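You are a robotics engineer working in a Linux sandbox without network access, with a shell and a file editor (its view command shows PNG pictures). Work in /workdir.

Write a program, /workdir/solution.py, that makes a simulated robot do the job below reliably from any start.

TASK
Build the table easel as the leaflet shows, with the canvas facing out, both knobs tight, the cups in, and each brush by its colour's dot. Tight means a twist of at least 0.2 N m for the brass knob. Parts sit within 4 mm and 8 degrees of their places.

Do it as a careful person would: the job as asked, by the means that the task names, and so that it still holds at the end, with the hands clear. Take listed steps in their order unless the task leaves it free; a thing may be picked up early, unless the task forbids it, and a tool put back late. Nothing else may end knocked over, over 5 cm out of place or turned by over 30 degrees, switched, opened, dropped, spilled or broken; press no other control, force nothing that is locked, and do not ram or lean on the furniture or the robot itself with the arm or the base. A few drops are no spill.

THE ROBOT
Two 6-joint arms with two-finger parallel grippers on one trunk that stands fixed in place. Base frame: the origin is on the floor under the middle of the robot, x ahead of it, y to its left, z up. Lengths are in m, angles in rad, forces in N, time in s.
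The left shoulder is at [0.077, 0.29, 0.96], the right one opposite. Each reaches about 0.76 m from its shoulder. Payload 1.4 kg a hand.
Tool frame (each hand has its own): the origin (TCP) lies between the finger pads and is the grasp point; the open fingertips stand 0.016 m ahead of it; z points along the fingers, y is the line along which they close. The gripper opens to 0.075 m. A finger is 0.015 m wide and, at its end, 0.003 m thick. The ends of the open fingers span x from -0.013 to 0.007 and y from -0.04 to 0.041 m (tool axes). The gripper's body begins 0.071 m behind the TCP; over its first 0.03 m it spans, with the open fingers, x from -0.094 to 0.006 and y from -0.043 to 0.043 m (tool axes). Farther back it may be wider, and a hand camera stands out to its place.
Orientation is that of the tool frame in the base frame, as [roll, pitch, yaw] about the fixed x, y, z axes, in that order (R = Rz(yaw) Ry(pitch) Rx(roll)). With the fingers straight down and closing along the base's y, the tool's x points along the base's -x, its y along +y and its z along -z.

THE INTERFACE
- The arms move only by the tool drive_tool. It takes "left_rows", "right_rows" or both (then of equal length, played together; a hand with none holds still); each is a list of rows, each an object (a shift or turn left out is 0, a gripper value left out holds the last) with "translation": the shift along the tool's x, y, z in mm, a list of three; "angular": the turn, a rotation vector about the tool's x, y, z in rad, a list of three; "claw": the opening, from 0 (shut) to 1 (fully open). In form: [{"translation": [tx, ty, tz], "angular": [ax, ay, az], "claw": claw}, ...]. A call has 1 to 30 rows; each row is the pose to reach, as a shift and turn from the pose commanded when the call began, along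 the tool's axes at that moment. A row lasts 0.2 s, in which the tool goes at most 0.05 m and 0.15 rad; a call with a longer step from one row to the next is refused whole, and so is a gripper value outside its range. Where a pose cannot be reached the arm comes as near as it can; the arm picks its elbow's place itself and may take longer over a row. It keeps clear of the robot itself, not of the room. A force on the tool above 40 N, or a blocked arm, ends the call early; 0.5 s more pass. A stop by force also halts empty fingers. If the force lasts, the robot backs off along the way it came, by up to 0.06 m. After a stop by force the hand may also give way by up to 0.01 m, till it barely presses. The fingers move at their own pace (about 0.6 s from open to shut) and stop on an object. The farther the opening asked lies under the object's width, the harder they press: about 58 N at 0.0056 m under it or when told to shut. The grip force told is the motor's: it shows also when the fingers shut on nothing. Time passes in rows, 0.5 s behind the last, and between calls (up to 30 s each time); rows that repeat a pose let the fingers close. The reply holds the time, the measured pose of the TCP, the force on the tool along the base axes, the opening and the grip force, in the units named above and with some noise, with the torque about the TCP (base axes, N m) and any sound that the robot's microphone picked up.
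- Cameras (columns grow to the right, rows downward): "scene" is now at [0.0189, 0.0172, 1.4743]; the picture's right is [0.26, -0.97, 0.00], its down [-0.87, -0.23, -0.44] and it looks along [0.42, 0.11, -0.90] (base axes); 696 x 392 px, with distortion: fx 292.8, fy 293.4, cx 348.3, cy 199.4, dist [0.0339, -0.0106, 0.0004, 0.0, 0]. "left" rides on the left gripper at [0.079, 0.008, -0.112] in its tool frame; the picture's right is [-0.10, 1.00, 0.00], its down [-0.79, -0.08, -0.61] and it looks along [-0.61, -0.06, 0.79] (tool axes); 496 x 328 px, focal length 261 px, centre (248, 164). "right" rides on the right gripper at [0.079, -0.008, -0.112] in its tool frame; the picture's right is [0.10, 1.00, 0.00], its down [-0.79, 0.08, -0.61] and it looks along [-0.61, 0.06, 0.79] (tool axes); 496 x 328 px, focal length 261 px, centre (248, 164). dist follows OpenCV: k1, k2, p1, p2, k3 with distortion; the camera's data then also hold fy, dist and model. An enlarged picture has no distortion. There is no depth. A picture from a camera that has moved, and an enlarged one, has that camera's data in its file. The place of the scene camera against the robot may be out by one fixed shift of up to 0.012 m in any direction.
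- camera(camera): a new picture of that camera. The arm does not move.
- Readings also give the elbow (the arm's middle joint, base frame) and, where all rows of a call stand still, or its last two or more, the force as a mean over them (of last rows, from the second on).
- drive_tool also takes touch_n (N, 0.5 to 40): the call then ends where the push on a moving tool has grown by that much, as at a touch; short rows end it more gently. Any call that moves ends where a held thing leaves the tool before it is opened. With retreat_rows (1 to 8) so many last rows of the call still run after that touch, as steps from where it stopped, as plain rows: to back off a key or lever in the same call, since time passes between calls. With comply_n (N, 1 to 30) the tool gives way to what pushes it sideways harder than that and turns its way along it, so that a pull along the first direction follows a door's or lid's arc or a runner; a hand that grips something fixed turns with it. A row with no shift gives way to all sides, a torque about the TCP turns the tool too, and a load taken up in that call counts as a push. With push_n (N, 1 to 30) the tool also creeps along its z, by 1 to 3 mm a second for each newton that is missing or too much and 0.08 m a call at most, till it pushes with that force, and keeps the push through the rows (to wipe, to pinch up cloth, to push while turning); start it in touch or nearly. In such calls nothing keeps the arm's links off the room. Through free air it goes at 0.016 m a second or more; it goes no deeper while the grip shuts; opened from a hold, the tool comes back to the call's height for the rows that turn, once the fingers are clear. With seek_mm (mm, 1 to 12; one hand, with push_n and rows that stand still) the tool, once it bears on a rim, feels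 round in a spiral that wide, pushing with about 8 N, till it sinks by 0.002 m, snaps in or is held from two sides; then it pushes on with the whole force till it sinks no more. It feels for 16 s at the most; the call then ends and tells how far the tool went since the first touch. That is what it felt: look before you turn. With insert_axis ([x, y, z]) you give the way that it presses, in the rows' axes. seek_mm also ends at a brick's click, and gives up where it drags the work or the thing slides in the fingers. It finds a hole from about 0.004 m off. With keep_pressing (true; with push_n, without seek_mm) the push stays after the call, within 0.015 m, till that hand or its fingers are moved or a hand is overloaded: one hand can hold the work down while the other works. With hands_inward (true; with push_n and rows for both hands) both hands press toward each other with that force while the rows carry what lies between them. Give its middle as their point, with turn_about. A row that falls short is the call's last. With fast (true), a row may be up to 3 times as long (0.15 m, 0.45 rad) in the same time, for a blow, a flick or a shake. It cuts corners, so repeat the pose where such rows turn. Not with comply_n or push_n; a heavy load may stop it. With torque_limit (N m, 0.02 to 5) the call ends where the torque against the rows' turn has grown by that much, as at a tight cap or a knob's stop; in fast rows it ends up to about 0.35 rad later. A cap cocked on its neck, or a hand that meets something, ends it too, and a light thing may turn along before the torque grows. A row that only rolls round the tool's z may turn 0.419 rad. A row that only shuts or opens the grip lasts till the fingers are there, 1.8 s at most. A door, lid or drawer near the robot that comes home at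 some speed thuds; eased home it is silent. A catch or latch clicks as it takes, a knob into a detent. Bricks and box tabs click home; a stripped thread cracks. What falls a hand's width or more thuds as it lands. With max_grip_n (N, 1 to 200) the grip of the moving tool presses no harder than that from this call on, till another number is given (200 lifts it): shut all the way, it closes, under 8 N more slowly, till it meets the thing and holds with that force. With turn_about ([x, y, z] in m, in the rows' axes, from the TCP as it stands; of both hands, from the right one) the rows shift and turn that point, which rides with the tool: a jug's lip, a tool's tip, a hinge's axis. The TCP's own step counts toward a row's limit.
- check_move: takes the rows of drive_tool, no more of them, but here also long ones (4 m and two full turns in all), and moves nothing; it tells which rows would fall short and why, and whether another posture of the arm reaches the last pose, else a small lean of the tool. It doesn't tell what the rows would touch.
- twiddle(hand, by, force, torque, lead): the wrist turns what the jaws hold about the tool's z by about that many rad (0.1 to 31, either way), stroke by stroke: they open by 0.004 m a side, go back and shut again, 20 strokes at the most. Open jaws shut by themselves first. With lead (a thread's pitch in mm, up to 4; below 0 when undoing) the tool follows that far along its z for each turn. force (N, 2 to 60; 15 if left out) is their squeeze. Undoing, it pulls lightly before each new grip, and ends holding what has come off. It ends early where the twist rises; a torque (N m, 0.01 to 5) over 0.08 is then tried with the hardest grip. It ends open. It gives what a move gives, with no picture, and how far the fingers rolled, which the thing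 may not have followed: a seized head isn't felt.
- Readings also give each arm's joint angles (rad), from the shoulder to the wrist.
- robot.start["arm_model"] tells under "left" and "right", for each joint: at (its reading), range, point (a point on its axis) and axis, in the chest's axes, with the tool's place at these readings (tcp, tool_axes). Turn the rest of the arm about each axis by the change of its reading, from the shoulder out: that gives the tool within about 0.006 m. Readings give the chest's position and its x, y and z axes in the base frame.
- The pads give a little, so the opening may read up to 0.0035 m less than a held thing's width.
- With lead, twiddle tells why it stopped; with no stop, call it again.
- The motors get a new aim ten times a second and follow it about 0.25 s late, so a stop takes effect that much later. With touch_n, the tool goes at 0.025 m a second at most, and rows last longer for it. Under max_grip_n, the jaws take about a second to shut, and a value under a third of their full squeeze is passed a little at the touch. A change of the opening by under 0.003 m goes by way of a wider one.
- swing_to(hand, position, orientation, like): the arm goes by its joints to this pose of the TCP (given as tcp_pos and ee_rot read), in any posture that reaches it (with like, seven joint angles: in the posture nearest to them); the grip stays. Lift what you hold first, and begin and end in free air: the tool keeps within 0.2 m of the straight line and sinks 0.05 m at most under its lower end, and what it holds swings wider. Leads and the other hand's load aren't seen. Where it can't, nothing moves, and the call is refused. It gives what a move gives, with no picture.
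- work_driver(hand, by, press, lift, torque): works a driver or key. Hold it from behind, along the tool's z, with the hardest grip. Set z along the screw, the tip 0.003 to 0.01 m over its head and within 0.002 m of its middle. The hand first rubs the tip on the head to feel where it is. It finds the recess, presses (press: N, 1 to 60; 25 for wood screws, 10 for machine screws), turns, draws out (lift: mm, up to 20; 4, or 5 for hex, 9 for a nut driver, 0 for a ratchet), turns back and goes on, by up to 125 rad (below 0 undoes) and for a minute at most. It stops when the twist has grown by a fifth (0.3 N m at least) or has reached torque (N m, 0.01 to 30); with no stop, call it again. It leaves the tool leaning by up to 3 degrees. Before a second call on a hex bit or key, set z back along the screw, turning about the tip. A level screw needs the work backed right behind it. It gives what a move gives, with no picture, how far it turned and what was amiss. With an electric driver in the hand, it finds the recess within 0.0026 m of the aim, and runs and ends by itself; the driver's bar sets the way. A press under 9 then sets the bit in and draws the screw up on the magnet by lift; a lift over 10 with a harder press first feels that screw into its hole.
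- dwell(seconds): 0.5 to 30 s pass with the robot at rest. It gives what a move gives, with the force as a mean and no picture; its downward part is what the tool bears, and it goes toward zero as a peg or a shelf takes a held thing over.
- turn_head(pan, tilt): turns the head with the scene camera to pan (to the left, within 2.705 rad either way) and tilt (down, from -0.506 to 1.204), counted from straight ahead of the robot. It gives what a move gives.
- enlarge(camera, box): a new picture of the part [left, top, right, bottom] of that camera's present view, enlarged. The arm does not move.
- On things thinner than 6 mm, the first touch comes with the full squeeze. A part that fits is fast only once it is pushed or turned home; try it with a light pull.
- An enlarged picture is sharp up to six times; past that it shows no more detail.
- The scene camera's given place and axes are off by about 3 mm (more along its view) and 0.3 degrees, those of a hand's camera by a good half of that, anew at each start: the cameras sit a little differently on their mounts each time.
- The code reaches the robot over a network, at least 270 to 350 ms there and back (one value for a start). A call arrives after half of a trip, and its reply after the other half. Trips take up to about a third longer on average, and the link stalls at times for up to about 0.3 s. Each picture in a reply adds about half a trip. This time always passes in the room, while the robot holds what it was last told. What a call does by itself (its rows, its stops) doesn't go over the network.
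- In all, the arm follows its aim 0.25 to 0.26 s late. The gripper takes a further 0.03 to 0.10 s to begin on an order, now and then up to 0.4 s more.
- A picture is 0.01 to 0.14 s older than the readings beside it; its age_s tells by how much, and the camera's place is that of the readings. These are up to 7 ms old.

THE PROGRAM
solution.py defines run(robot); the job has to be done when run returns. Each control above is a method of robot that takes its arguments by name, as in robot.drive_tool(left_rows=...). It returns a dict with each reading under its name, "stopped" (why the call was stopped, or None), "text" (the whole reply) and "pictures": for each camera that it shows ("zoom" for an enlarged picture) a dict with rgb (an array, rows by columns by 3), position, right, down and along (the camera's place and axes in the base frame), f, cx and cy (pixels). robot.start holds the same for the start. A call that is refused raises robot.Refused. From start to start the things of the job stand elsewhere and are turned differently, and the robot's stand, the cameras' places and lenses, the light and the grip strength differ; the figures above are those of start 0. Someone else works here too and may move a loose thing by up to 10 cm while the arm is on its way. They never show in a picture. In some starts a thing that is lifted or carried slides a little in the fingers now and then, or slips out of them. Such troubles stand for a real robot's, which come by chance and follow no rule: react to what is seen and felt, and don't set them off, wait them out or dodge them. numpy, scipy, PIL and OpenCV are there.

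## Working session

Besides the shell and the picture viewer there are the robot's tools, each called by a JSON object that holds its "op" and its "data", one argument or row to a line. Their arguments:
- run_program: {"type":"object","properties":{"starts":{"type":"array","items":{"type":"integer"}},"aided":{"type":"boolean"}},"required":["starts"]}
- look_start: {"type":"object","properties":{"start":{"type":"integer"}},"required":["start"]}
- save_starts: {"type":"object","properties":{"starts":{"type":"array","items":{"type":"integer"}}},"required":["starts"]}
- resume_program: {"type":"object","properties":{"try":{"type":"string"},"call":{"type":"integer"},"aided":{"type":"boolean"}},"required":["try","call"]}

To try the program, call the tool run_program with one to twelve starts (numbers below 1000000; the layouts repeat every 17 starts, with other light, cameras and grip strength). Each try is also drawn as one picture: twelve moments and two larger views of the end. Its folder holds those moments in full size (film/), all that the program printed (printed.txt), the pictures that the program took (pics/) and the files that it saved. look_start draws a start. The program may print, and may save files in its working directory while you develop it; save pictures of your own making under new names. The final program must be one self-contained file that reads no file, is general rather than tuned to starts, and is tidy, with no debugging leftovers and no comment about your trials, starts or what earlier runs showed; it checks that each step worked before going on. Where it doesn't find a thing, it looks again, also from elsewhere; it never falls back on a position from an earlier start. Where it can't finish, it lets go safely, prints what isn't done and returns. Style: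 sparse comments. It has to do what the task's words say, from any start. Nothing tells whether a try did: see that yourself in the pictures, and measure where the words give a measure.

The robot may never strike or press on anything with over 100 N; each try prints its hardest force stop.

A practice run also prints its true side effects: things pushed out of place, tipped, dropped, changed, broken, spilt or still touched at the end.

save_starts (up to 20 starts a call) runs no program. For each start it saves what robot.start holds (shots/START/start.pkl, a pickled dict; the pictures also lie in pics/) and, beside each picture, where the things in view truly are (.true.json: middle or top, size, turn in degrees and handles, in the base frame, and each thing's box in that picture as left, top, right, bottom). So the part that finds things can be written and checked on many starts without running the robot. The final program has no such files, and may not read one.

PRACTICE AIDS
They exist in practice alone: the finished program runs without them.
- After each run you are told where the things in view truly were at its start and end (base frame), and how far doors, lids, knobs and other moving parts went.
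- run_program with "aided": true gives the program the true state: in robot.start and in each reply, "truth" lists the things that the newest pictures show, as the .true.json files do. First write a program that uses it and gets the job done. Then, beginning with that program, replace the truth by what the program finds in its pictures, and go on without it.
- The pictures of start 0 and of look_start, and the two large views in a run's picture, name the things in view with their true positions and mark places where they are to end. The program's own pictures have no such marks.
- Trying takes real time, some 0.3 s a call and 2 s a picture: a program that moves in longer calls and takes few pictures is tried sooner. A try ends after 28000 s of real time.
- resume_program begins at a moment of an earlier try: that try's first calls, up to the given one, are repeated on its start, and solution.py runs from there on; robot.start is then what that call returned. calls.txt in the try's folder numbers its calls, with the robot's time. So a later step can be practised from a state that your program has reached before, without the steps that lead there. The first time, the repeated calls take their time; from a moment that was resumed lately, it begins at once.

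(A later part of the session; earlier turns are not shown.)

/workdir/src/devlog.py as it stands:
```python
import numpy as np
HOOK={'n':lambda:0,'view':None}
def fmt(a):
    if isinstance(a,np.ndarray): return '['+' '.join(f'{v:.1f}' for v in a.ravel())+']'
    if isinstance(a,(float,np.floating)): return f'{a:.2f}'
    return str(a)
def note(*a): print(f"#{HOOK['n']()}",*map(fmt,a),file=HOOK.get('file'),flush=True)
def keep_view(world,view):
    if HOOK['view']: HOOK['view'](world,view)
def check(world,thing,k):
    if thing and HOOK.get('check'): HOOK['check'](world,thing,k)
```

```bash
cd /workdir && cat src/h_plan.py
```

```text
from g_world import *  #dev


# ---------------------------------------------------------------- grasps and paths

class Grasp:
    """The tool's pose on a part; point lies between the pads, and the fingertips end dip below it (mm)."""

    def __init__(self, point, yaw, tilt, width, cost=0.0, dip=99, frame=np.eye(4)):
        R = tool_axes(yaw * DEG, tilt * DEG)
        beyond = np.clip((dip - 5.7 * abs(R[2, 0])) / max(-R[2, 2], 0.01), 3, 14)
        self.G = at_mm(*point) @ frame @ pose(R=R) @ at_mm(z=beyond - 16)
        self.width, self.cost = width * MM, cost


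def bar_grasps(kind):
    """Across the bar; leaning to the front, where that keeps the hand's camera clear of the uprights."""
    (front, _, bottom), (back, _, top) = SHAPES[kind].low / MM, SHAPES[kind].high / MM
    top = min(top, 11.8)
    leans = {'brace': (0, 8, 12, 16, 20), 'ledge': (0, 8, 12, 16), 'clamp': (0, 9), 'rail': (0, 10, 18)}[kind]
    for lean, yaw, tilt, y in itertools.product(leans, (90, -90), range(-60, 61, 5), range(-30, 41, 10)):
        frame = spin(EY, -lean)
        width = frame[:3, 0] @ [back - front, 0, top - bottom]
        point = np.array([back, y, top]) - frame[:3, 0] * width / 2 - frame[:3, 2] * (0 if lean else 5)
        yield Grasp(point, yaw, tilt, width, (lean / 20) ** 2 + (y / 60) ** 2 + (tilt / 80) ** 2, 6.5, frame)


def grasps(kind):
    product = itertools.product
    if kind in BARS:
        return list(bar_grasps(kind))
    if kind == 'upright':
        return [Grasp((0, 0, z), yaw, tilt, 14 if yaw else 20, ((tilt - 50) / 60) ** 2 + z / 400)
                for z, yaw, tilt in product((180, 165, 150, 130, 110), (0, 90), range(20, 101, 10))]
    if kind == 'canvas':
        return [Grasp((0, y, 89), yaw, tilt, 12.9, (y / 60) ** 2)
                for y, yaw, tilt in product(range(-40, 41, 10), (90, -90), range(-60, 61, 5))]
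    if kind == 'peg':
        return [Grasp((0, 0, z), 0, tilt, 14, ((tilt - 40) / 60) ** 2 + ((z + 10) / 6) ** 2, 5, spin(EY, -90))
                for z, tilt in product((-10, -12, -14), range(-20, 61, 5))]
    if kind == 'cup':
        return [Grasp((0, 0, z), 0, tilt, 30, (tilt / 90) ** 2, 7) for z, tilt in product((28, 32), range(-60, 91, 10))]
    if kind == 'knob':
        return [Grasp((0, 0, 9.5), 0, tilt, 25.8, ((tilt - 50) / 30) ** 2, 7) for tilt in range(-40, 66, 5)]
    return [Grasp((0, 0, z), 0, tilt, 14, ((tilt - 30) / 60) ** 2 + z / 60)
            for z, tilt in product((52, 60, 76), range(-30, 91, 10))]


def twins(kind):
    """The turns that leave a part looking the same."""
    count = {'peg': 8, 'upright': 2, 'brace': 2, 'rail': 2}.get(kind, 24 if kind in ROUND else 1)
    return np.array([spin(EZ, 360 * k / count) for k in range(count)])


class Planner(World):
    MARGIN = 0.022

    def obstacles(self, arm, but=None):
        other = self.other(arm)
        return ([(s, self.kit) for s in [TABLE, LEAFLET, MAT, BASE] + PROPS + RACKS] + [(TRUNK, arm.mount)]
                + [(t.shape, t.T) for t in self.known() if t.arm is not arm and t is not but]
                + other.body(other.q, other.width)[:6 * (but is None)])

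    def room(self, arm, q, width, obstacles, enough, load=()):
        """The clearance of fingers and load, or that of the rest of the arm less a margin."""
        body = arm.body(q, width)
        near = clearance(body[4:] + [(s, body[2][1] @ T) for s, T in load], obstacles, enough)
        return clearance(body[:4], obstacles, near + 4 * MM) - 4 * MM

    def escape(self, arm, q, room):
        """The shortest straight way out of a tight place, as joint angles."""
        H, here, best = arm.tool(q), room(q), [q]
        ways = [-H[:3, 2], EZ, -self.kit[:3, 0]]
        ways += [unit(a + b) for a, b in itertools.combinations(ways, 2)] + [EY, -EY]
        paths, most = [[q] for _ in ways], here + 3 * MM
        for distance in np.arange(0.01, 0.3 * (here < 0.012), 0.01):
            for k in [k for k, path in enumerate(paths) if path]:
                q = arm.joints(shifted(H, ways[k] * distance))
                free = room(q)
                paths[k] = paths[k] + [q] if arm.slack(q) > 0.02 and free > min(here - 0.5 * MM, 0.6 * here) else None
                if paths[k] and free > most:
                    best, most = paths[k], free
            if most > self.MARGIN:
                break
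        return best

    def route(self, arm, ends, room):
        """A free path in joint space, by two trees that grow toward each other."""
        rng = np.random.default_rng(0)
        tools = [arm.tool(q) for q in ends]
        rooms = [room(q) - 2 * MM for q in ends]

        def length(step):
            return norm(step[:3]) + 0.18 * norm(step[3:])

        def advance(a, b):
            done = s = 0.0
            while done < 1:
                q = a + (b - a) * s
                need = min(self.MARGIN, *(r + 0.12 * length(gap(arm.tool(q), H)) for r, H in zip(rooms, tools)))
                spare = room(q) - need
                if spare < 0:
                    break
                done, s = s, min(1.0, s + (spare + 0.012) / max(length(arm.chain.jacobian(q) @ (b - a)), 1e-6))
            return done

        def grow(tree, target):
            branch = min(tree, key=lambda path: norm(path[-1] - target))
            done = advance(branch[-1], target)
            if done > 0.1:
                tree.append(branch + [branch[-1] + (target - branch[-1]) * (done if done == 1 else 0.8 * done)])
            return done

        def cut_short(path):
            if len(path) < 3:
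                return path
            last = next((k for k in range(len(path) - 1, 1, -1) if advance(path[0], path[k]) == 1), 1)
            return [path[0]] + cut_short(path[last:])

        if advance(*ends) == 1:
            return list(ends)
        trees = [[[q]] for q in ends]
        for k in range(300):
            up = np.array([0, -0.5, 0, 0.1, 0, 0]) * rng.uniform(0.2, 1.5)
            target = ends[k % 2] + (ends[1 - k % 2] - ends[k % 2]) * rng.uniform() ** 2 + up
            target = target + rng.normal(size=6) * min(0.02 * k, 0.5)
            target = np.clip(target, arm.chain.limits[0] + 0.15, arm.chain.limits[1] - 0.15)
            if arm.slack(target) > 0.08 and norm(arm.joints(arm.tool(target)) - target) < 0.01:
                if grow(trees[k % 2], target) > 0.1 and grow(trees[1 - k % 2], trees[k % 2][-1][-1]) == 1:
                    note('  route', k)  #dev
                    return cut_short(trees[0][-1] + trees[1][-1][-2::-1])
        raise Setback('no free way for the %s arm' % arm.name)

    def travel(self, arm, H, jaws=None):
        """Takes the tool to a pose through free air, slowly where things are near."""
        obstacles, load = self.obstacles(arm), [(arm.held.shape, arm.held.place)] if arm.held else []
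        arm.trim = np.zeros(3)

        def room(q, width=max(jaws or 0, arm.width)):
            return self.room(arm, q, width, obstacles, 0.05, load)

        out = self.escape(arm, arm.q, lambda q: room(q, arm.width))
        arm.glide([arm.tool(q) for q in out[1:]], 0.015)
        home = self.escape(arm, arm.joints(H), room)
        path = self.route(arm, (arm.q, home[-1]), room) + home[-2::-1]
        fine = np.vstack([np.linspace(a, b, int(np.abs(b - a).max() / 0.01) + 2) for a, b in zip(path, path[1:])])
        poses = [arm.tool(q) for q in fine]
        steps = np.array([gap(B, A) for A, B in zip(poses, poses[1:])])
        care = self.MARGIN / np.clip([room(q) for q in fine[::5]], self.MARGIN / 3, self.MARGIN)
        time = np.max([np.linalg.norm(steps[:, :3], axis=1) / 0.04, np.linalg.norm(steps[:, 3:], axis=1) / 0.12,
                       np.abs(np.diff(fine, axis=0)).max(1) / 0.14], axis=0)
        time = (time * care.repeat(5)[:len(time)]).cumsum()
        count = math.ceil(time[-1]) + 2
        pace = np.minimum(np.minimum(np.arange(count), np.arange(count)[::-1]) + 1, 3).cumsum()
        marks = np.searchsorted(time, pace[:-1] / pace[-1] * time[-1])
        arm.glide([poses[k] for k in marks] + [H], 0.048, jaws)
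        off = gap(arm.aim, arm.reading)
        if norm(off[:3]) > 15 * MM or norm(off[3:]) > 0.06:
            note('travel OFF', off / MM)  #dev
            arm.swing_to(arm.aim)

    def park(self, arm):
        if not arm.parked:
            self.travel(arm, self.parking(arm))
            arm.parked = True

    def parking(self, arm):
        return pose([0.2, 0.58 * arm.side, 1.03], tool_axes(arm.side * 1.1, 0.4))

    def view_from_hand(self, arm, targets, busy=(), unlike=None):
        """Brings a free hand's camera to where it sees the points, from another side than unlike does."""
        targets = np.atleast_2d(targets)
        middle, options = targets.mean(0), []
        first = unit((self.head.camera[:3, 3] if unlike is None else unlike) - middle)
        for yaw, dip, roll, distance in itertools.product(range(0, 360, 15), (20, 30, 40, 50, 65), (0, 25, -25), (0.22, 0.27, 0.34)):
            along = rot(EZ * yaw * DEG) @ rot(EY * dip * DEG) @ rot(EX * roll * DEG)
            C = pose(middle - along[:, 0] * distance, along[:, [1, 2, 0]]) @ spin(EX, -14)
            H = C @ inv(arm.lens)
            cost = 4 * distance + abs(roll) / 100 + 3 * max(0, 0.9 - angle(-along[:, 0], first))
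            options.append((cost + norm(H[:3, 3] - arm.H[:3, 3]), H, C[:3, 3]))
        joints = arm.joints(np.array([H for _, H, _ in options]))
        obstacles = self.obstacles(arm) + list(busy)
        blockers = self.blockers(arm)[0] + [(s, T, 5 * MM) for s, T in busy]
        for k in sorted(np.flatnonzero(arm.slack(joints) > 0.1), key=lambda k: options[k][0]):
            _, H, eye = options[k]
            X = targets + unit(eye - targets) * 0.02
            if unhidden(eye, X, blockers).all() and self.room(arm, joints[k], OPENING, obstacles, 0.04) > 0.03:
                self.travel(arm, H, OPENING)
                return True
        return False

    def strain(self, arm, poses):
        """A cost for being near the ends of the arm's reach, over the last axis of an array of poses."""
        q = arm.joints(poses)
        slack = arm.slack(q).min(-1)
        cost = 2 * np.maximum(0, 1 - slack / 0.18) ** 2 + 0.08 * (q[..., 4:] ** 2).sum(-1).mean(-1)
        return np.where(slack > 0.025, cost, np.inf)

    def crowding(self, arm, poses, width, obstacles):
        least = 8 * MM
        for q in arm.joints(np.array(poses)):
            least = self.room(arm, q, width, obstacles, least)
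            if least < 0.5 * MM:
                return np.inf
        return 1.5 * (1 - least / (8 * MM)) ** 2

    def way_out(self, arm, H, width, obstacles):
        """The cost, opening and offset with which the open hand best comes to or leaves a pose."""
        best, back = (np.inf, None, None), -H[:3, 2]
        for extra, cost in ((16, 0.0), (10, 0.15), (6, 0.5)):
            jaws = min(width + extra * MM, OPENING)
            if cost + self.crowding(arm, [H], jaws, obstacles) < best[0]:
                for k, way in enumerate((back, unit(back + EZ), EZ)):
                    poses = np.array([shifted(H, way * d) for d in (0, 0.012, 0.025, 0.04)])
                    total = cost + 0.05 * k + self.strain(arm, poses)
                    if total < best[0]:
                        total += self.crowding(arm, poses, jaws, obstacles)
                        best = min(best, (total, jaws, way * 0.04), key=lambda option: option[0])
        return best

    def choose_grasp(self, thing, T, seats, limit=np.inf):
        """The cheapest plan to take a part at T and to bring it into one of the seats, or None."""
        options, choices, turns = [], grasps(thing.kind), twins(thing.kind)
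        Gs = np.array([g.G for g in choices])[:, None, None]
        starts, prices = [T @ S for S in turns], np.zeros(len(turns))
        if thing.kind == 'canvas':
            leans = np.array([0, 5, 9, 13, 17, 21])
            starts = [turned_about(T, apply(T, EZ * 0.089), -T[:3, 1] * lean * DEG) for lean in leans]
            prices = (leans / 15) ** 2
        picks = np.array([[S, shifted(S, EZ * 0.035)] for S in starts]) @ Gs
        ends = list(itertools.product(seats, turns))
        places = np.concatenate([seat.way() @ turns[:, None] for seat in seats]) @ Gs
        for arm in self.arms:
            costs = self.strain(arm, picks) + prices, self.strain(arm, places) + [seat.cost for seat, _ in ends]
            far = sum(norm(P[:3, 3] - arm.chain.shoulder) for P in (T, seats[0].short(0)))
            options += [(far + g.cost + costs[0][k].min() + costs[1][k].min(), far + g.cost, arm, k, costs)
                        for k, g in enumerate(choices)]
        best, obstacles = None, self.obstacles(self.arms[0], thing)

        def cheapest(bounds, rate, limit):
            found = (limit, None)
            for j in np.argsort(bounds):
                if bounds[j] < found[0] - 0.05:
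                    found = min(found, (*rate(j), j), key=lambda option: option[0])
            return found

        def rate_pick(j):
            cost, jaws, offset = self.way_out(arm, picks[k, j, 0], grasp.width, obstacles)
            return max(cost + prices[j], costs[0][k, j]), jaws, offset

        def rate_place(j):
            return (costs[1][k, j] + self.crowding(arm, places[k, j, ::-1], grasp.width + 4 * MM, obstacles),)

        good = 0
        for bound, price, arm, k, costs in sorted(options, key=lambda option: option[0]):
            if bound >= limit or good > 25:
                break
            grasp = choices[k]
            if clearance([(PALM, grasp.G), (CAMERAS[arm.side], grasp.G)], [(thing.shape, np.eye(4))], 0.01) < 4 * MM:
                continue
            place = cheapest(costs[1][k], rate_place, limit - price - costs[0][k].min())
            if place[1] is not None:
                good += best is not None
                pick = cheapest(costs[0][k], rate_pick, limit - price - place[0])
                if pick[1] is not None:
                    limit = price + place[0] + pick[0]
                    best = SimpleNamespace(cost=limit, arm=arm, grasp=grasp, jaws=pick[1], offset=pick[2],
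                                           turn=inv(T) @ starts[pick[3]], seat=ends[place[1]][0], twin=ends[place[1]][1])
        return best
```

```bash
cd /workdir && cat src/i_job.py; cat harness.py
```

```text
from h_plan import *  #dev


# ---------------------------------------------------------------- the job

class Seat:
    """A part's place. short(d) is its pose d mm before it is home; it engages at depth and is guided from snug on."""

    def __init__(self, short, depth, forces, wiggle, cost=0.0, snug=999):
        self.short, self.depth, self.forces, self.wiggle, self.cost, self.snug = short, depth, forces, wiggle, cost, snug

    def way(self):
        marks = [self.depth + 16, *np.linspace(self.depth, 0, int(self.depth / 17) + 2)]
        return np.array([self.short(d) for d in marks])

    def axis(self):
        return unit(self.short(0)[:3, 3] - self.short(1)[:3, 3])

    def left(self, thing):
        """How many mm the part still has to go."""
        return float((self.short(0)[:3, 3] - thing.T[:3, 3]) @ self.axis()) / MM


class Job(Planner):
    def survey(self):
        for arm in self.arms:
            arm.swing_to(self.parking(arm))
            arm.parked = True
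        for pan, tilt in ((0.1, 1.0), (0.5, 0.9), (-0.4, 0.9), (0.0, 0.7)):
            if self.find_kit(self.head.turn(pan, tilt)):
                break
        else:
            raise Setback('the mat with the base was not found')
        views = self.overviews()
        for thing in self.things:
            self.find(thing, views[1::-1] + views[2:] if thing.kind in BARS else views)
        for arm in self.arms:
            for x, y, z, yaw, tilt in ((-0.2, 0.3, 0.25, 0.0, 0.15), (-0.17, 0.38, 0.16, -0.5, 0.35)):
                place = apply(self.kit, [x, y * arm.side, z])
                place[0] = max(place[0], 0.24)
                self.travel(arm, pose(place, tool_axes(yaw * arm.side, tilt)), OPENING)
                view = arm.picture()
                fit = self.weigh([view], arm.fingers)
                self.belief.learn(fit)
                note('fingers', fit.count, fit.match, arm.errors[7] / MM)  #dev
                self.look([view])
            self.park(arm)

    # Where the parts belong

    def post(self, y):
        posts = [t for t in self.things if t.kind == 'upright' and t.fitted]
        return min(posts, key=lambda t: norm(t.T[:3, 3] - apply(self.kit, EY * y * MM)))

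    def across(self, z):
        """The frame midway between the uprights, z mm above their feet."""
        a, b = (apply(self.post(y).T, EZ * z * MM) for y in POSTS)
        return pose((a + b) / 2, rot(EZ * (heading(a - b) - math.pi / 2)))

    def hole_seats(self, x, y, depth):
        return [Seat(lambda d: self.kit @ at_mm(x, y, BASE_TOP - depth + d), depth, (3, 6, 9), 2.5)]

    def peg_seats(self, y):
        def short(d):
            T = self.post(y).T
            T = T @ spin(EZ, 180 * (T[:3, 0] @ self.kit[:3, 0] < 0))
            return T @ at_mm(-7 - d, 0, PEG_HOLE) @ spin(EY, 90)
        return [Seat(short, 28, (3, 6), 2.5)]

    def bar_seats(self, z):
        """Over the thin studs a bar may lean toward the robot, which lets the arm reach farther."""
        def leaning(most):
            def short(d):
                lean = np.interp(z + d, (175, 195, 212), (0, min(most, 5), most)) * np.clip(d / 15, 0, 1)
                return self.across(z + d + 6) @ spin(EY, -lean) @ at_mm(z=-6)
            return Seat(short, STUD_TIP - z, (1, 2, 4), 1.0, most / 15, 183 - z)
        return [leaning(most) for most in (0, 8, 15)]

    def canvas_seats(self):
        def leaning(most):
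            def short(d):
                return self.across(LEDGE_AT + 11.8 + d) @ at_mm(-14.8) @ spin(EY, -np.interp(d, (0, 12), (most / 3, most)))
            return Seat(short, 11.8, (1,), 0.5, most / 10, -9)
        return [leaning(most) for most in (3, 7, 11)]

    def knob_seats(self, y):
        return [Seat(lambda d: self.post(y).T @ at_mm(z=SHOULDER + 9.8 + d), STUD_TIP - SHOULDER - 9.8, (1,), 1.0)]

    def steps(self):
        sides = list(zip(('left', 'right'), POSTS))
        return [
            *[(side + ' upright', 'upright', lambda y=y: self.hole_seats(0, y, MORTISE_DEPTH)) for side, y in sides],
            ('brace', 'brace', lambda: self.bar_seats(MORTISE_DEPTH)),
            *[(side + ' peg', 'peg', lambda y=y: self.peg_seats(y)) for side, y in sides],
            ('ledge', 'ledge', lambda: self.bar_seats(LEDGE_AT)),
            ('canvas', 'canvas', self.canvas_seats),
            ('clamp', 'clamp', lambda: self.bar_seats(LEDGE_AT + 111.6)),
            ('top rail', 'rail', lambda: self.bar_seats(SHOULDER)),
            *[(side + ' knob', 'knob', lambda y=y: self.knob_seats(y)) for side, y in sides],
            *[(side + ' cup', 'cup', lambda hole=hole: self.hole_seats(*hole, CUP_DEPTH))
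              for (side, _), hole in zip(sides, CUP_HOLES)],
            *[(colour + ' brush', colour, lambda k=k: self.hole_seats(*BRUSH_HOLES[k], BRUSH_DEPTH))
              for k, colour in enumerate(BRUSH_COLOURS)]]

    # Handling

    def pick_up(self, thing, plan):
        arm, G = plan.arm, plan.turn @ plan.grasp.G
        self.park(self.other(arm))
        self.travel(arm, shifted(thing.T @ G, plan.offset), plan.jaws)
        for share in (1, 0.6, 0.6):
            if share < 1:
                arm.glide([shifted(thing.T @ G, plan.offset * share)])
            before = inv(arm.H) @ thing.T @ G
            thing.blur(spread((1.5, 1.5, 0.3), (0.005, 0.005, 0.02)))
            if not self.look([arm.picture()], thing):
                raise Setback('the %s is not where it was' % thing.kind)
            if norm(gap(inv(arm.H) @ thing.T @ G, before)[:3]) < 2.5 * MM:
                break
        arm.reach([shifted(thing.T @ G, plan.offset * share) for share in (0.6, 0.3, 0)])
        x, _, z, _, turn, _ = gap(inv(thing.T @ G) @ arm.H, np.eye(4))
        arm.set_jaws(0)
        note('gripped', arm.width / MM, plan.grasp.width / MM, arm.grip, arm.force)  #dev
        if abs(arm.width - plan.grasp.width + MM) > 4 * MM:
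            raise Setback('the grasp missed the %s' % thing.kind)
        thing.put(inv(plan.grasp.G @ pose([x, 0, z], rot(EY * turn))), spread((1.5, 0.6, 1.5), (0.015, 0.05, 0.015)), arm)
        arm.glide([shifted(arm.H, EZ * 0.035)], 0.006)

    def watch(self, thing, spot, loose=1.0):
        """Measures a held part against the easel with all cameras that see it."""
        views = [thing.arm.picture(), self.head.picture([spot, thing.middle], max(thing.shape.high[1], 0.03))]
        if not self.other(thing.arm).parked:
            views.append(self.other(thing.arm).picture(spot, 0.065))
        thing.blur(spread((0.3, 0.15, 0.3), (0.004, 0.008, 0.004)) * loose ** 2)
        if not self.look(views, thing):
            thing.blur(spread((6, 1, 6), (0.08, 0.2, 0.08)))
            if not self.follow(thing, views, 5000):
                raise Setback('the %s is not seen in the hand' % thing.kind)

    def rub(self, thing, plan, marks, radii=0.0, forces=0.0, wiggle=0.0, bias=np.zeros(6)):
        """Takes the held part along its way, circling and wiggling so that it does not catch."""
        arm, seat, aims = thing.arm, plan.seat, []
        axes = swing(EZ, seat.axis())
        rows = np.column_stack(np.broadcast_arrays(marks, radii, forces, wiggle))
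        for k, (d, radius, force, sway) in enumerate([*rows, rows[-1] * [1, 0, 1, 0]]):
            shift = axes @ rot(EZ * 1.1 * k)[:, 0] * radius * MM
            turn = axes @ [0.5 * math.sin(0.9 * k), 0.5 * math.cos(0.9 * k), math.sin(0.55 * k)] * sway * DEG
            T = nudged(seat.short(d) @ plan.twin, bias + np.append(shift, turn))
            aims.append(arm.command(T @ inv(thing.place), axes[:, 2] * force, T[:3, 3]))
        arm.play(aims, pace=0.02)
        note('  rub', d, force, 'left', seat.left(thing), self.astray(thing, plan) / MM, 'F', arm.force, 'lag', arm.lag / MM)  #dev
        return seat.left(thing)

    def astray(self, thing, plan):
        return gap(thing.T, plan.seat.short(plan.seat.left(thing)) @ plan.twin)

    def present(self, thing, plan):
        """Brings the held part before its place and finds out just how it stands to it."""
        arm, seat, watcher = plan.arm, plan.seat, self.other(plan.arm)
        mouth, unlike = seat.short(seat.depth)[:3, 3], None
        self.look([arm.picture()], thing)
        self.travel(arm, self.tool(thing, plan, seat.depth + 16))
        self.watch(thing, mouth, 3)
        for _ in range(2):
            rates = swing(EZ, seat.axis())[:, :2].T @ thing.rates()[:3]
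            doubt = math.sqrt(np.linalg.eigvalsh(rates @ self.belief.cov @ rates.T).max())
            note('  doubt', doubt / MM)  #dev
            busy = arm.body(arm.joints(self.tool(thing, plan, 0)), 0.04)
            if doubt < (1.8 if thing.kind in BARS else 0.8) * MM or not self.view_from_hand(watcher, mouth, busy, unlike):
                break
            self.look([watcher.picture()], thing)
            self.look([watcher.picture(mouth, 0.065)], thing)
            unlike = watcher.camera[:3, 3]

    def tool(self, thing, plan, d):
        return plan.seat.short(d) @ plan.twin @ inv(thing.place)

    def press_on(self, thing, plan, until, forces):
        """Works the part along its way, harder each time that it gets no farther."""
        seat, stride, forces = plan.seat, 4, list(forces)
        left = seat.left(thing)
        while forces and left > until:
            guided = left < min(seat.depth - 7, seat.snug)
            count = max(12, int(stride / 2.5))
            marks = np.linspace(left - 1, max(left - stride, -3), count)
            bias = self.astray(thing, plan) * guided * 0.7
            gain = left - self.rub(thing, plan, marks, 1, np.linspace(0.3, 3, count).clip(0, 1) * forces[0], seat.wiggle, bias)
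            left, stride = left - gain, np.clip(4 + 2 * gain, 4, 50)
            if gain < 1.5:
                forces.pop(0)
        return left

    def insert(self, thing, plan):
        arm, seat = plan.arm, plan.seat
        mouth = seat.short(seat.depth)[:3, 3]
        for radius in (1.5, 2.5, 1.5, 4):
            arm.reach([self.tool(thing, plan, seat.depth + 5)], 2 * MM)
            self.watch(thing, mouth)
            note('  hover', seat.left(thing), self.astray(thing, plan) / MM)  #dev
            self.rub(thing, plan, np.linspace(seat.depth + 3, seat.depth - 5, 12), radius, np.linspace(-1, 1, 12).clip(0))
            if self.press_on(thing, plan, seat.depth - 9, (2, 4)) < seat.depth - 6.5:
                break
            note('not in')  #dev
            self.watch(thing, mouth, 2)
        else:
            raise Setback('the %s does not go in' % thing.kind)
        self.press_on(thing, plan, -4, seat.forces)
        self.rub(thing, plan, [seat.left(thing)] * 2, bias=self.astray(thing, plan))

    def let_go(self, thing, plan):
        arm = thing.arm
        _, jaws, offset = self.way_out(arm, arm.H, arm.width, self.obstacles(arm, thing))
        if jaws is None:
            note('NO WAY OUT')  #dev
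            jaws, offset = arm.width + 8 * MM, unit(EZ - arm.H[:3, 2]) * 0.035
        home = plan.seat.short(max(plan.seat.left(thing), 0)) @ plan.twin
        thing.put(home, spread((1, 1, 2), (0.02, 0.02, 0.01)), about=home[:3, 3])
        arm.set_jaws(jaws)
        arm.glide([shifted(arm.H, offset)], 0.008)
        return self.look([arm.picture(), self.head.picture(apply(thing.T, thing.shape.points))], thing)

    def fit_part(self, kind, seats):
        thing = plan = None
        for candidate in self.known():
            if candidate.kind == kind and not candidate.fitted:
                better = self.choose_grasp(candidate, candidate.T, seats, plan.cost if plan else np.inf)
                if better:
                    thing, plan = candidate, better
        if plan is None:
            raise Setback('no grasp serves for the %s' % kind)
        note('PLAN', plan.arm.name, plan.cost, plan.grasp.G[:3, 3] / MM, 'z', (plan.seat.short(0) @ plan.twin @ plan.grasp.G)[:3, 2] * 10, 'jaws', plan.jaws / MM, 'seat', plan.seat.cost)  #dev
        self.pick_up(thing, plan)
        self.present(thing, plan)
        self.insert(thing, plan)
        seen = self.let_go(thing, plan)
        note('RESULT', kind, seen, gap(thing.T, plan.seat.short(0) @ plan.twin) / MM)  #dev
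        thing.fitted = True
"""dev harness: logging, recording, truth checks, checkpoints"""
import sys,os; sys.path[:0]=['/workdir','/workdir/src']
os.environ['OMP_NUM_THREADS']='1'; os.environ['OPENBLAS_NUM_THREADS']='1'
from dev import *
import devlog
from i_job import *
cv2.setNumThreads(1)
KIND={'easel upright':'upright','ledge peg':'peg','bottom brace':'brace','canvas ledge':'ledge','canvas clamp':'clamp','top rail':'rail','painted canvas':'canvas','dipping cup':'cup','brass knob':'knob'}
def overlay(w,v,sc=1):
    im=v.rgb.copy() if sc==1 else cv2.resize(v.rgb,None,fx=sc,fy=sc,interpolation=cv2.INTER_CUBIC); z=np.zeros((6,1))
    for o,sh,T in [(t,t.shape,t.T) for t in w.known()+w.arms[0].fingers+w.arms[1].fingers]+[(s,s,w.kit) for s in [MAT,BASE]+PROPS+RACKS]:
        if not w.in_view(v,sh,T): continue
        s=Sight(v,sh,T,z,z,*w.blockers(v.eye,o)); s.prepare(np.zeros(1),4)
        for u,vv in ((s.uv+0.5)*sc-0.5).round().astype(int): im[vv,u]=(0,255,255); im[vv,u+1]=(0,0,255)
    return im
def keep(w,v):
    os.makedirs(OUT[0],exist_ok=True); cv2.imwrite(f'{OUT[0]}/{v.n:04d}{v.eye.name[0]}.png',overlay(w,v)[:,:,::-1],[cv2.IMWRITE_PNG_COMPRESSION,1])
OUT=['ov']
def compare(w,truth,K):
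    out=[]
    for t in truth:
        k=KIND.get(t['name'],t['name'].split()[0]); c=np.array(t['centre'])-K
        d=[(norm(apply(inv(w.kit),x.middle)-c),x) for x in w.known() if x.kind==k]
        if not d: out.append(f'{k}:MISSING'); continue
        e,x=min(d,key=lambda a:a[0]); tl=angle(x.T[:3,2],EZ)/DEG; dy=(heading(x.T[:3,1])/DEG-180-t['yaw']+180)%360-180
        if e>0.0015 or abs(tl-t['tilt'])>3 or (k in('clamp','ledge','canvas') and abs(dy)>3): out.append(f"{k}:{devlog.fmt((apply(inv(w.kit),x.middle)-c)*1000)} tilt {tl:.0f}/{t['tilt']} dyaw {dy:.0f}")
    note('TRUTH',len(w.known()),*out)
KITS={(.52,.1):(0,7,11,14),(.42,0):(1,12,16),(.57,0):(2,),(.47,.05):(3,15),(.47,0):(4,5),(.37,.15):(6,),(.42,.05):(8,10),(.47,.15):(9,),(.52,0):(13,)}
def true_kit(w): return np.array([*min(KITS,key=lambda k:norm(w.kit[:2,3]-k)),.749])
def check_truth(w,x,k):
    K=true_kit(w); m=apply(inv(w.kit),x.middle)
    c=[(norm(np.array(t['centre'])-K-m),t) for n,tr in getattr(w.robot,'truths',[])[-k:] for t in tr if KIND.get(t['name'],t['name'].split()[0])==x.kind]
    if c:
        e,t=min(c,key=lambda a:a[0]); R=w.kit[:3,:3].T@x.T[:3,:3]
        if e<.04: note('     true',(np.array(t['centre'])-K)/MM,'err',(m-t['centre']+K)/MM,f"tilt {angle(R[:,2],EZ)/DEG:.1f}/{t['tilt']}",*([] if x.kind in ROUND else [f"dyaw {(heading(R[:,1])/DEG-t['yaw']+90)%180-90:.1f}"]))
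def attach(job,robot):
    job.robot=job.head.robot=robot
    for a in job.arms: a.robot=robot
def setup(robot):
    robot=Rec(robot); devlog.HOOK.update(n=lambda:robot.n,file=open('log.txt','w'),view=keep,check=check_truth); return robot
class Replay:
    Refused=type('Refused',(Exception,),{})
    def __init__(s,run): s.C=load(run); s.start=s.C[0][2]; s.n=s.n0=0
    def __getattr__(s,name):
        def call(**kw):
            s.n+=1; nm,k,r=s.C[s.n-s.n0]; assert nm==name,(s.n,nm,name)
            if isinstance(r,str): raise s.Refused(r)
            return r
        return call
def checkpoint(job,robot,k):
    attach(job,None); pickle.dump((job,robot.n),open(f'ck{k}.pkl','wb')); attach(job,robot)
def restore(run,k,robot):
    job,n=pickle.load(open(rundir(run)+f'/ck{k}.pkl','rb')); attach(job,robot); robot.n=n
    for a in job.arms: a.__dict__.setdefault('trim',np.zeros(3)); a.__dict__.setdefault('held',None)
    return job
def drive(robot,first=0,last=99,src=None):
    import traceback
    robot=setup(robot); t0=time.time()
    try:
        if src: job=restore(src,first,robot)
        else:
            job=Job(robot); job.survey()
            tr=robot.start['truth']; b=[t for t in tr if t['name']=='bottom brace']
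            if b: b=b[0]['centre']; compare(job,tr,np.array([b[0]+.03,b[1]-.19,.749]))
        for k,(name,kind,seats) in list(enumerate(job.steps()))[first:last+2]:
            checkpoint(job,robot,k); note('STEP',k,name,'real',round(time.time()-t0),'cpu',round(time.process_time()))
            if k<=last: job.fit_part(kind,seats())
    except Exception: note('CRASH',traceback.format_exc(-3))
```

```bash
cd /workdir && cat mock.py dev.py solution.py; ls runs runs/016* runs/014_start0 shots | head -120
```

```text
"""kinematic dry run without pictures: python mock.py layouts..."""
from harness import *
import traceback,io
class Mock:
    Refused=type('Refused',(Exception,),{})
    def __init__(s,n):
        s.start=pickle.load(open(f'/workdir/shots/{n}/start.pkl','rb')); s.n=0; s.t=0; s.pics=0; s.r={k:v for k,v in s.start.items() if k!='pictures'}; s.r['stopped']=None
        s.c={h:pose(s.r[h+'_tcp_pos'],from_rpy(s.r[h+'_ee_rot'])) for h in('left','right')}
    def rep(s):
        s.n+=1; s.t+=.9
        for h,T in s.c.items(): s.r[h+'_tcp_pos']=T[:3,3].copy(); s.r[h+'_ee_rot']=to_rpy(T[:3,:3])
        return dict(s.r)
    def swing_to(s,hand,position,orientation): s.c[hand]=pose(position,from_rpy(orientation)); return s.rep()
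    def turn_head(s,**k): return s.rep()
    dwell=turn_head
    def drive_tool(s,**kw):
        for a in s.job.arms:
            h=a.name; rows=kw.get(h+'_rows')
            if not rows: continue
            C=s.c[h]; s.t+=.2*len(rows); assert len(rows)<=30
            for r in rows:
                T=C@pose(np.array(r['translation'])*MM,rot(r['angular'])); d=gap(T,s.c[h]); s.c[h]=T
                assert norm(d[:3])<=.05 and norm(d[3:])<=.15,d
                if a.chain.slack(a.chain.solve(T))<-0.02: note('MOCK unreachable',a.chain.slack(a.chain.solve(T)))
                if 'claw' in r: s.r[h+'_gripper_width']=r['claw']*.075 or s.w; s.r[h+'_finger_force']=0 if r['claw'] else 44
        return s.rep()
    def camera(s,camera,box=None):
        s.n+=1; s.t+=.5; s.pics+=1; p=dict(s.start['pictures'][camera]); p['dist']=None
        for a in s.job.arms:
            if a.name==camera: T=s.c[camera]@a.lens; p.update(position=T[:3,3],right=T[:3,0],down=T[:3,1],along=T[:3,2])
        return {'pictures':{camera:p,'zoom':p}}
    enlarge=camera
def truth(n):
    import json,glob
    out=[]
    for f in glob.glob(f'/workdir/shots/{n}/pics/*.true.json'):
        out+=[t for t in json.load(open(f))['things'] if not any(t['name']==u['name'] and norm(np.subtract(t['centre'],u['centre']))<.003 for u in out)]
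    return out
class MJ(Job):
    def find_kit(s,v):
        b=[t for t in s.tr if t['name']=='bottom brace'][0]['centre']; s.kit=pose([b[0]+.03,b[1]-.19,.749]); return True
    def orient(s,*a,**k): return True
    def follow(s,t,*a,**k):
        p=getattr(s,'plan',None)
        if p and t is s.thing and not t.arm and norm(t.T[:3,3]-p.seat.short(0)[:3,3])<.02: t.place=p.seat.short(0)@p.twin
        return True
    def pick_up(s,t,p): s.robot.w=p.grasp.width; s.plan=None; r=Job.pick_up(s,t,p); s.plan=p; s.thing=t; return r
    def rub(s,t,p,m,*a,**k): return Job.rub(s,t,p,np.maximum(m,1),*a[:1])
    def find(s,thing,views):
        for t in s.tr:
            k=KIND.get(t['name'],t['name'].split()[0])
            if k==thing.kind:
                s.tr.remove(t); R=(spin(EZ,t['yaw']+90)@spin(EY,t['tilt']))[:3,:3]; X=thing.shape.points@R.T
                T=pose(np.array(t['centre'])-(X.min(0)+X.max(0))/2,R); break
        else: T=s.kit@at_mm(-120,-395,0)
        thing.put(T,spread(.1,.001)); return True
def dry(n,verbose=False):
    r=Mock(n); j=r.job=MJ(r); j.tr=truth(n); f=io.StringIO(); devlog.HOOK.update(n=lambda:r.n,file=f); j.survey(); out=[]
    for name,kind,seats in j.steps():
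        t0=time.time()
        try: j.fit_part(kind,seats()); out.append(f'{kind[:3]}:{j.plan.arm.name[0]}{j.plan.cost:.1f}'+(f'({time.time()-t0:.0f}s)' if time.time()-t0>4 else ''))
        except Setback as e:
            out.append(f'{kind}:FAIL {e}({time.time()-t0:.0f}s)'); t=[t for t in j.things if t.kind==kind and not t.fitted][0]; t.put(seats()[0].short(0),spread(.1,.001)); t.fitted=True
    print(n,j.kit[:2,3],*out,f'calls {r.n} pics {r.pics} t {r.t:.0f}')
    L=[l for l in f.getvalue().splitlines() if any(k in l for k in('MOCK','NO WAY','OFF')+(('PLAN','route') if verbose else ()))]
    if L: print('\n'.join(L[:60 if verbose else 4]))
if __name__=='__main__':
    for n in sys.argv[1:]: dry(int(n),len(sys.argv)==2)
import sys, pickle, time
sys.path.insert(0,'/workdir/src')
import numpy as np
np.set_printoptions(precision=4,suppress=True,linewidth=170)
class Rec:
    """records every call and reply"""
    def __init__(s, robot):
        s._r=robot; s.truths=[]; s.start=robot.start; s.Refused=robot.Refused
        s._f=open('calls.pkl','wb'); pickle.dump(('start',{},robot.start),s._f); s.n=0
    def __getattr__(s,name):
        def call(**kw):
            s.n+=1
            try: r=getattr(s._r,name)(**kw)
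            except s.Refused as e:
                pickle.dump((name,kw,str(e)),s._f); s._f.flush(); raise
            r2=dict(r)
            if r.get('pictures'): s.truths=s.truths[-2:]+[(s.n,r.get('truth') or [])]
            if r.get('pictures'):
                import cv2
                r2['pictures']={k:dict(p,rgb=cv2.imencode('.png',p['rgb'])[1].tobytes()) for k,p in r['pictures'].items()}
            pickle.dump((name,kw,r2),s._f); s._f.flush()
            return r
        return call
def rundir(run):
    import glob
    a=str(run).split('_'); return sorted(glob.glob(f'/workdir/runs/{int(a[0]):03d}_start'+(a[1] if len(a)>1 else '*')) or glob.glob(f'/workdir/runs/{int(a[0]):03d}_*'))[0]
def load(run):
    import glob,cv2
    f=open(rundir(run)+'/calls.pkl','rb'); out=[]
    while True:
        try: c=pickle.load(f)
        except EOFError: return out
        if isinstance(c[2],dict):
            for p in c[2].get('pictures',{}).values():
                if isinstance(p['rgb'],bytes): p['rgb']=cv2.imdecode(np.frombuffer(p['rgb'],np.uint8),1)
        out.append(c)
def draw(view, items, sc=2, T=None, blockers=(), step=3):
    """items: (shape,T) list"""
    import cv2
    from e_vision import Sight
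    im=cv2.resize(view.rgb,None,fx=sc,fy=sc,interpolation=cv2.INTER_CUBIC)
    for k,(sh,Tb) in enumerate(items):
        s=Sight(view,sh,Tb,np.zeros((6,1)),blockers=list(blockers)+[(a,b,-0.0003) for j,(a,b) in enumerate(items) if j!=k]); s.prepare(np.zeros(1),step)
        for u,v in (s.uv+0.5)*sc-0.5:
            im[int(round(v)),int(round(u))]=(0,0,255); im[int(round(v)),int(round(u))+1]=(0,255,255)
    return im
def save(name,ims,cols=2):
    import cv2
    if not isinstance(ims,list): ims=[ims]
    h=max(i.shape[0] for i in ims); w=max(i.shape[1] for i in ims); cols=min(cols,len(ims))
    W=np.zeros((h*((len(ims)+cols-1)//cols),w*cols,3),np.uint8)
    for k,i in enumerate(ims): W[h*(k//cols):h*(k//cols)+i.shape[0],w*(k%cols):w*(k%cols)+i.shape[1]]=i
    cv2.imwrite(f'/workdir/tmp/{name}.png',W[:,:,::-1])
import sys; sys.path.insert(0,'/workdir')
from harness import *
def run(robot):
  import traceback
  robot=setup(robot)
  try:
    self=restore('15_0',99,robot); seat=self.knob_seats(70)[0]; thing,twin,grasp,arm,lo,hi=self.tmp
    mouth=seat.short(seat.depth)[:3,3]; G=twin@grasp.G
    at=lambda a,d:seat.short(d)@spin(EZ,a)@G
    def tr():
        self.look([arm.picture()],None); note('   KNOB',[(t['centre'][2],t['yaw']) for t in robot.truths[-1][1] if t['name'] in('brass knob','top rail') and t['centre'][2]>.9])
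    def now(): return heading((inv(seat.short(0))@arm.H@inv(G))[:3,0])/DEG
    def stroke(a,b,d,f,step=6,**o):
        aims=[arm.command(at(x,d),-EZ*f,mouth) for x in np.linspace(a,b,int(abs(b-a)/step)+2)]
        arm.play(aims[:1]); st=arm.send(aims[1:],**o); note(' stroke',a,b,st,'now',now(),'T',arm.torque*10,'F',arm.force,'off',gap(arm.H,at(now(),d))/MM,'w',arm.width/MM,arm.grip); return st
    def hold():
        r=robot.dwell(seconds=1); arm.read(r); note('  hold T',arm.torque*10,'F',arm.force,'tw',arm.twist(mouth,-EZ),arm.grip)
    for k in range(6):
        st=stroke(hi,lo,.5,1,torque_limit=.25); hold(); a=now(); tr()
        arm.set_jaws(.038,15)
        if st: break
        stroke(a,hi,.5,0); arm.reach([at(hi,.5)],2*MM); arm.set_jaws(0,15)
    for g in(10,20,30,45,200):
        stroke(a,10,0,0); arm.reach([at(10,0)],2*MM); tr(); arm.set_jaws(0,g); hold(); note('GRIP',g)
        for x in(8,6,3,0,-10):
            stroke(x+1,x,0,0); hold()
        a=now(); tr(); arm.set_jaws(.038,g)
  except Exception: note('CRASH',traceback.format_exc(-3))
runs:
002_start0
003_start0
004_start0
005_start0
006_start0
007_start1
007_start13
007_start2
007_start4
007_start5
007_start6
007_start7
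007_start9
008_start0
008_start30
009_start2
009_start5
010_start1
010_start3
011_start13
011_start2
012_start1
013_start1
014_start0
014_start9
015_start0
016_start0

runs/014_start0:
calls.pkl
calls.txt
ck0.pkl
ck1.pkl
ck2.pkl
ck3.pkl
ck4.pkl
ck5.pkl
ck6.pkl
ck7.pkl
ck8.pkl
ck9.pkl
film
film.png
log.txt
ov
pics
printed.txt
solution.py

runs/016_start0:
calls.pkl
calls.txt
film
film.png
log.txt
ov
pics
printed.txt
solution.py

shots:
0
1
10
11
12
13
14
15
16
2
3
4
5
6
7
8
9
```

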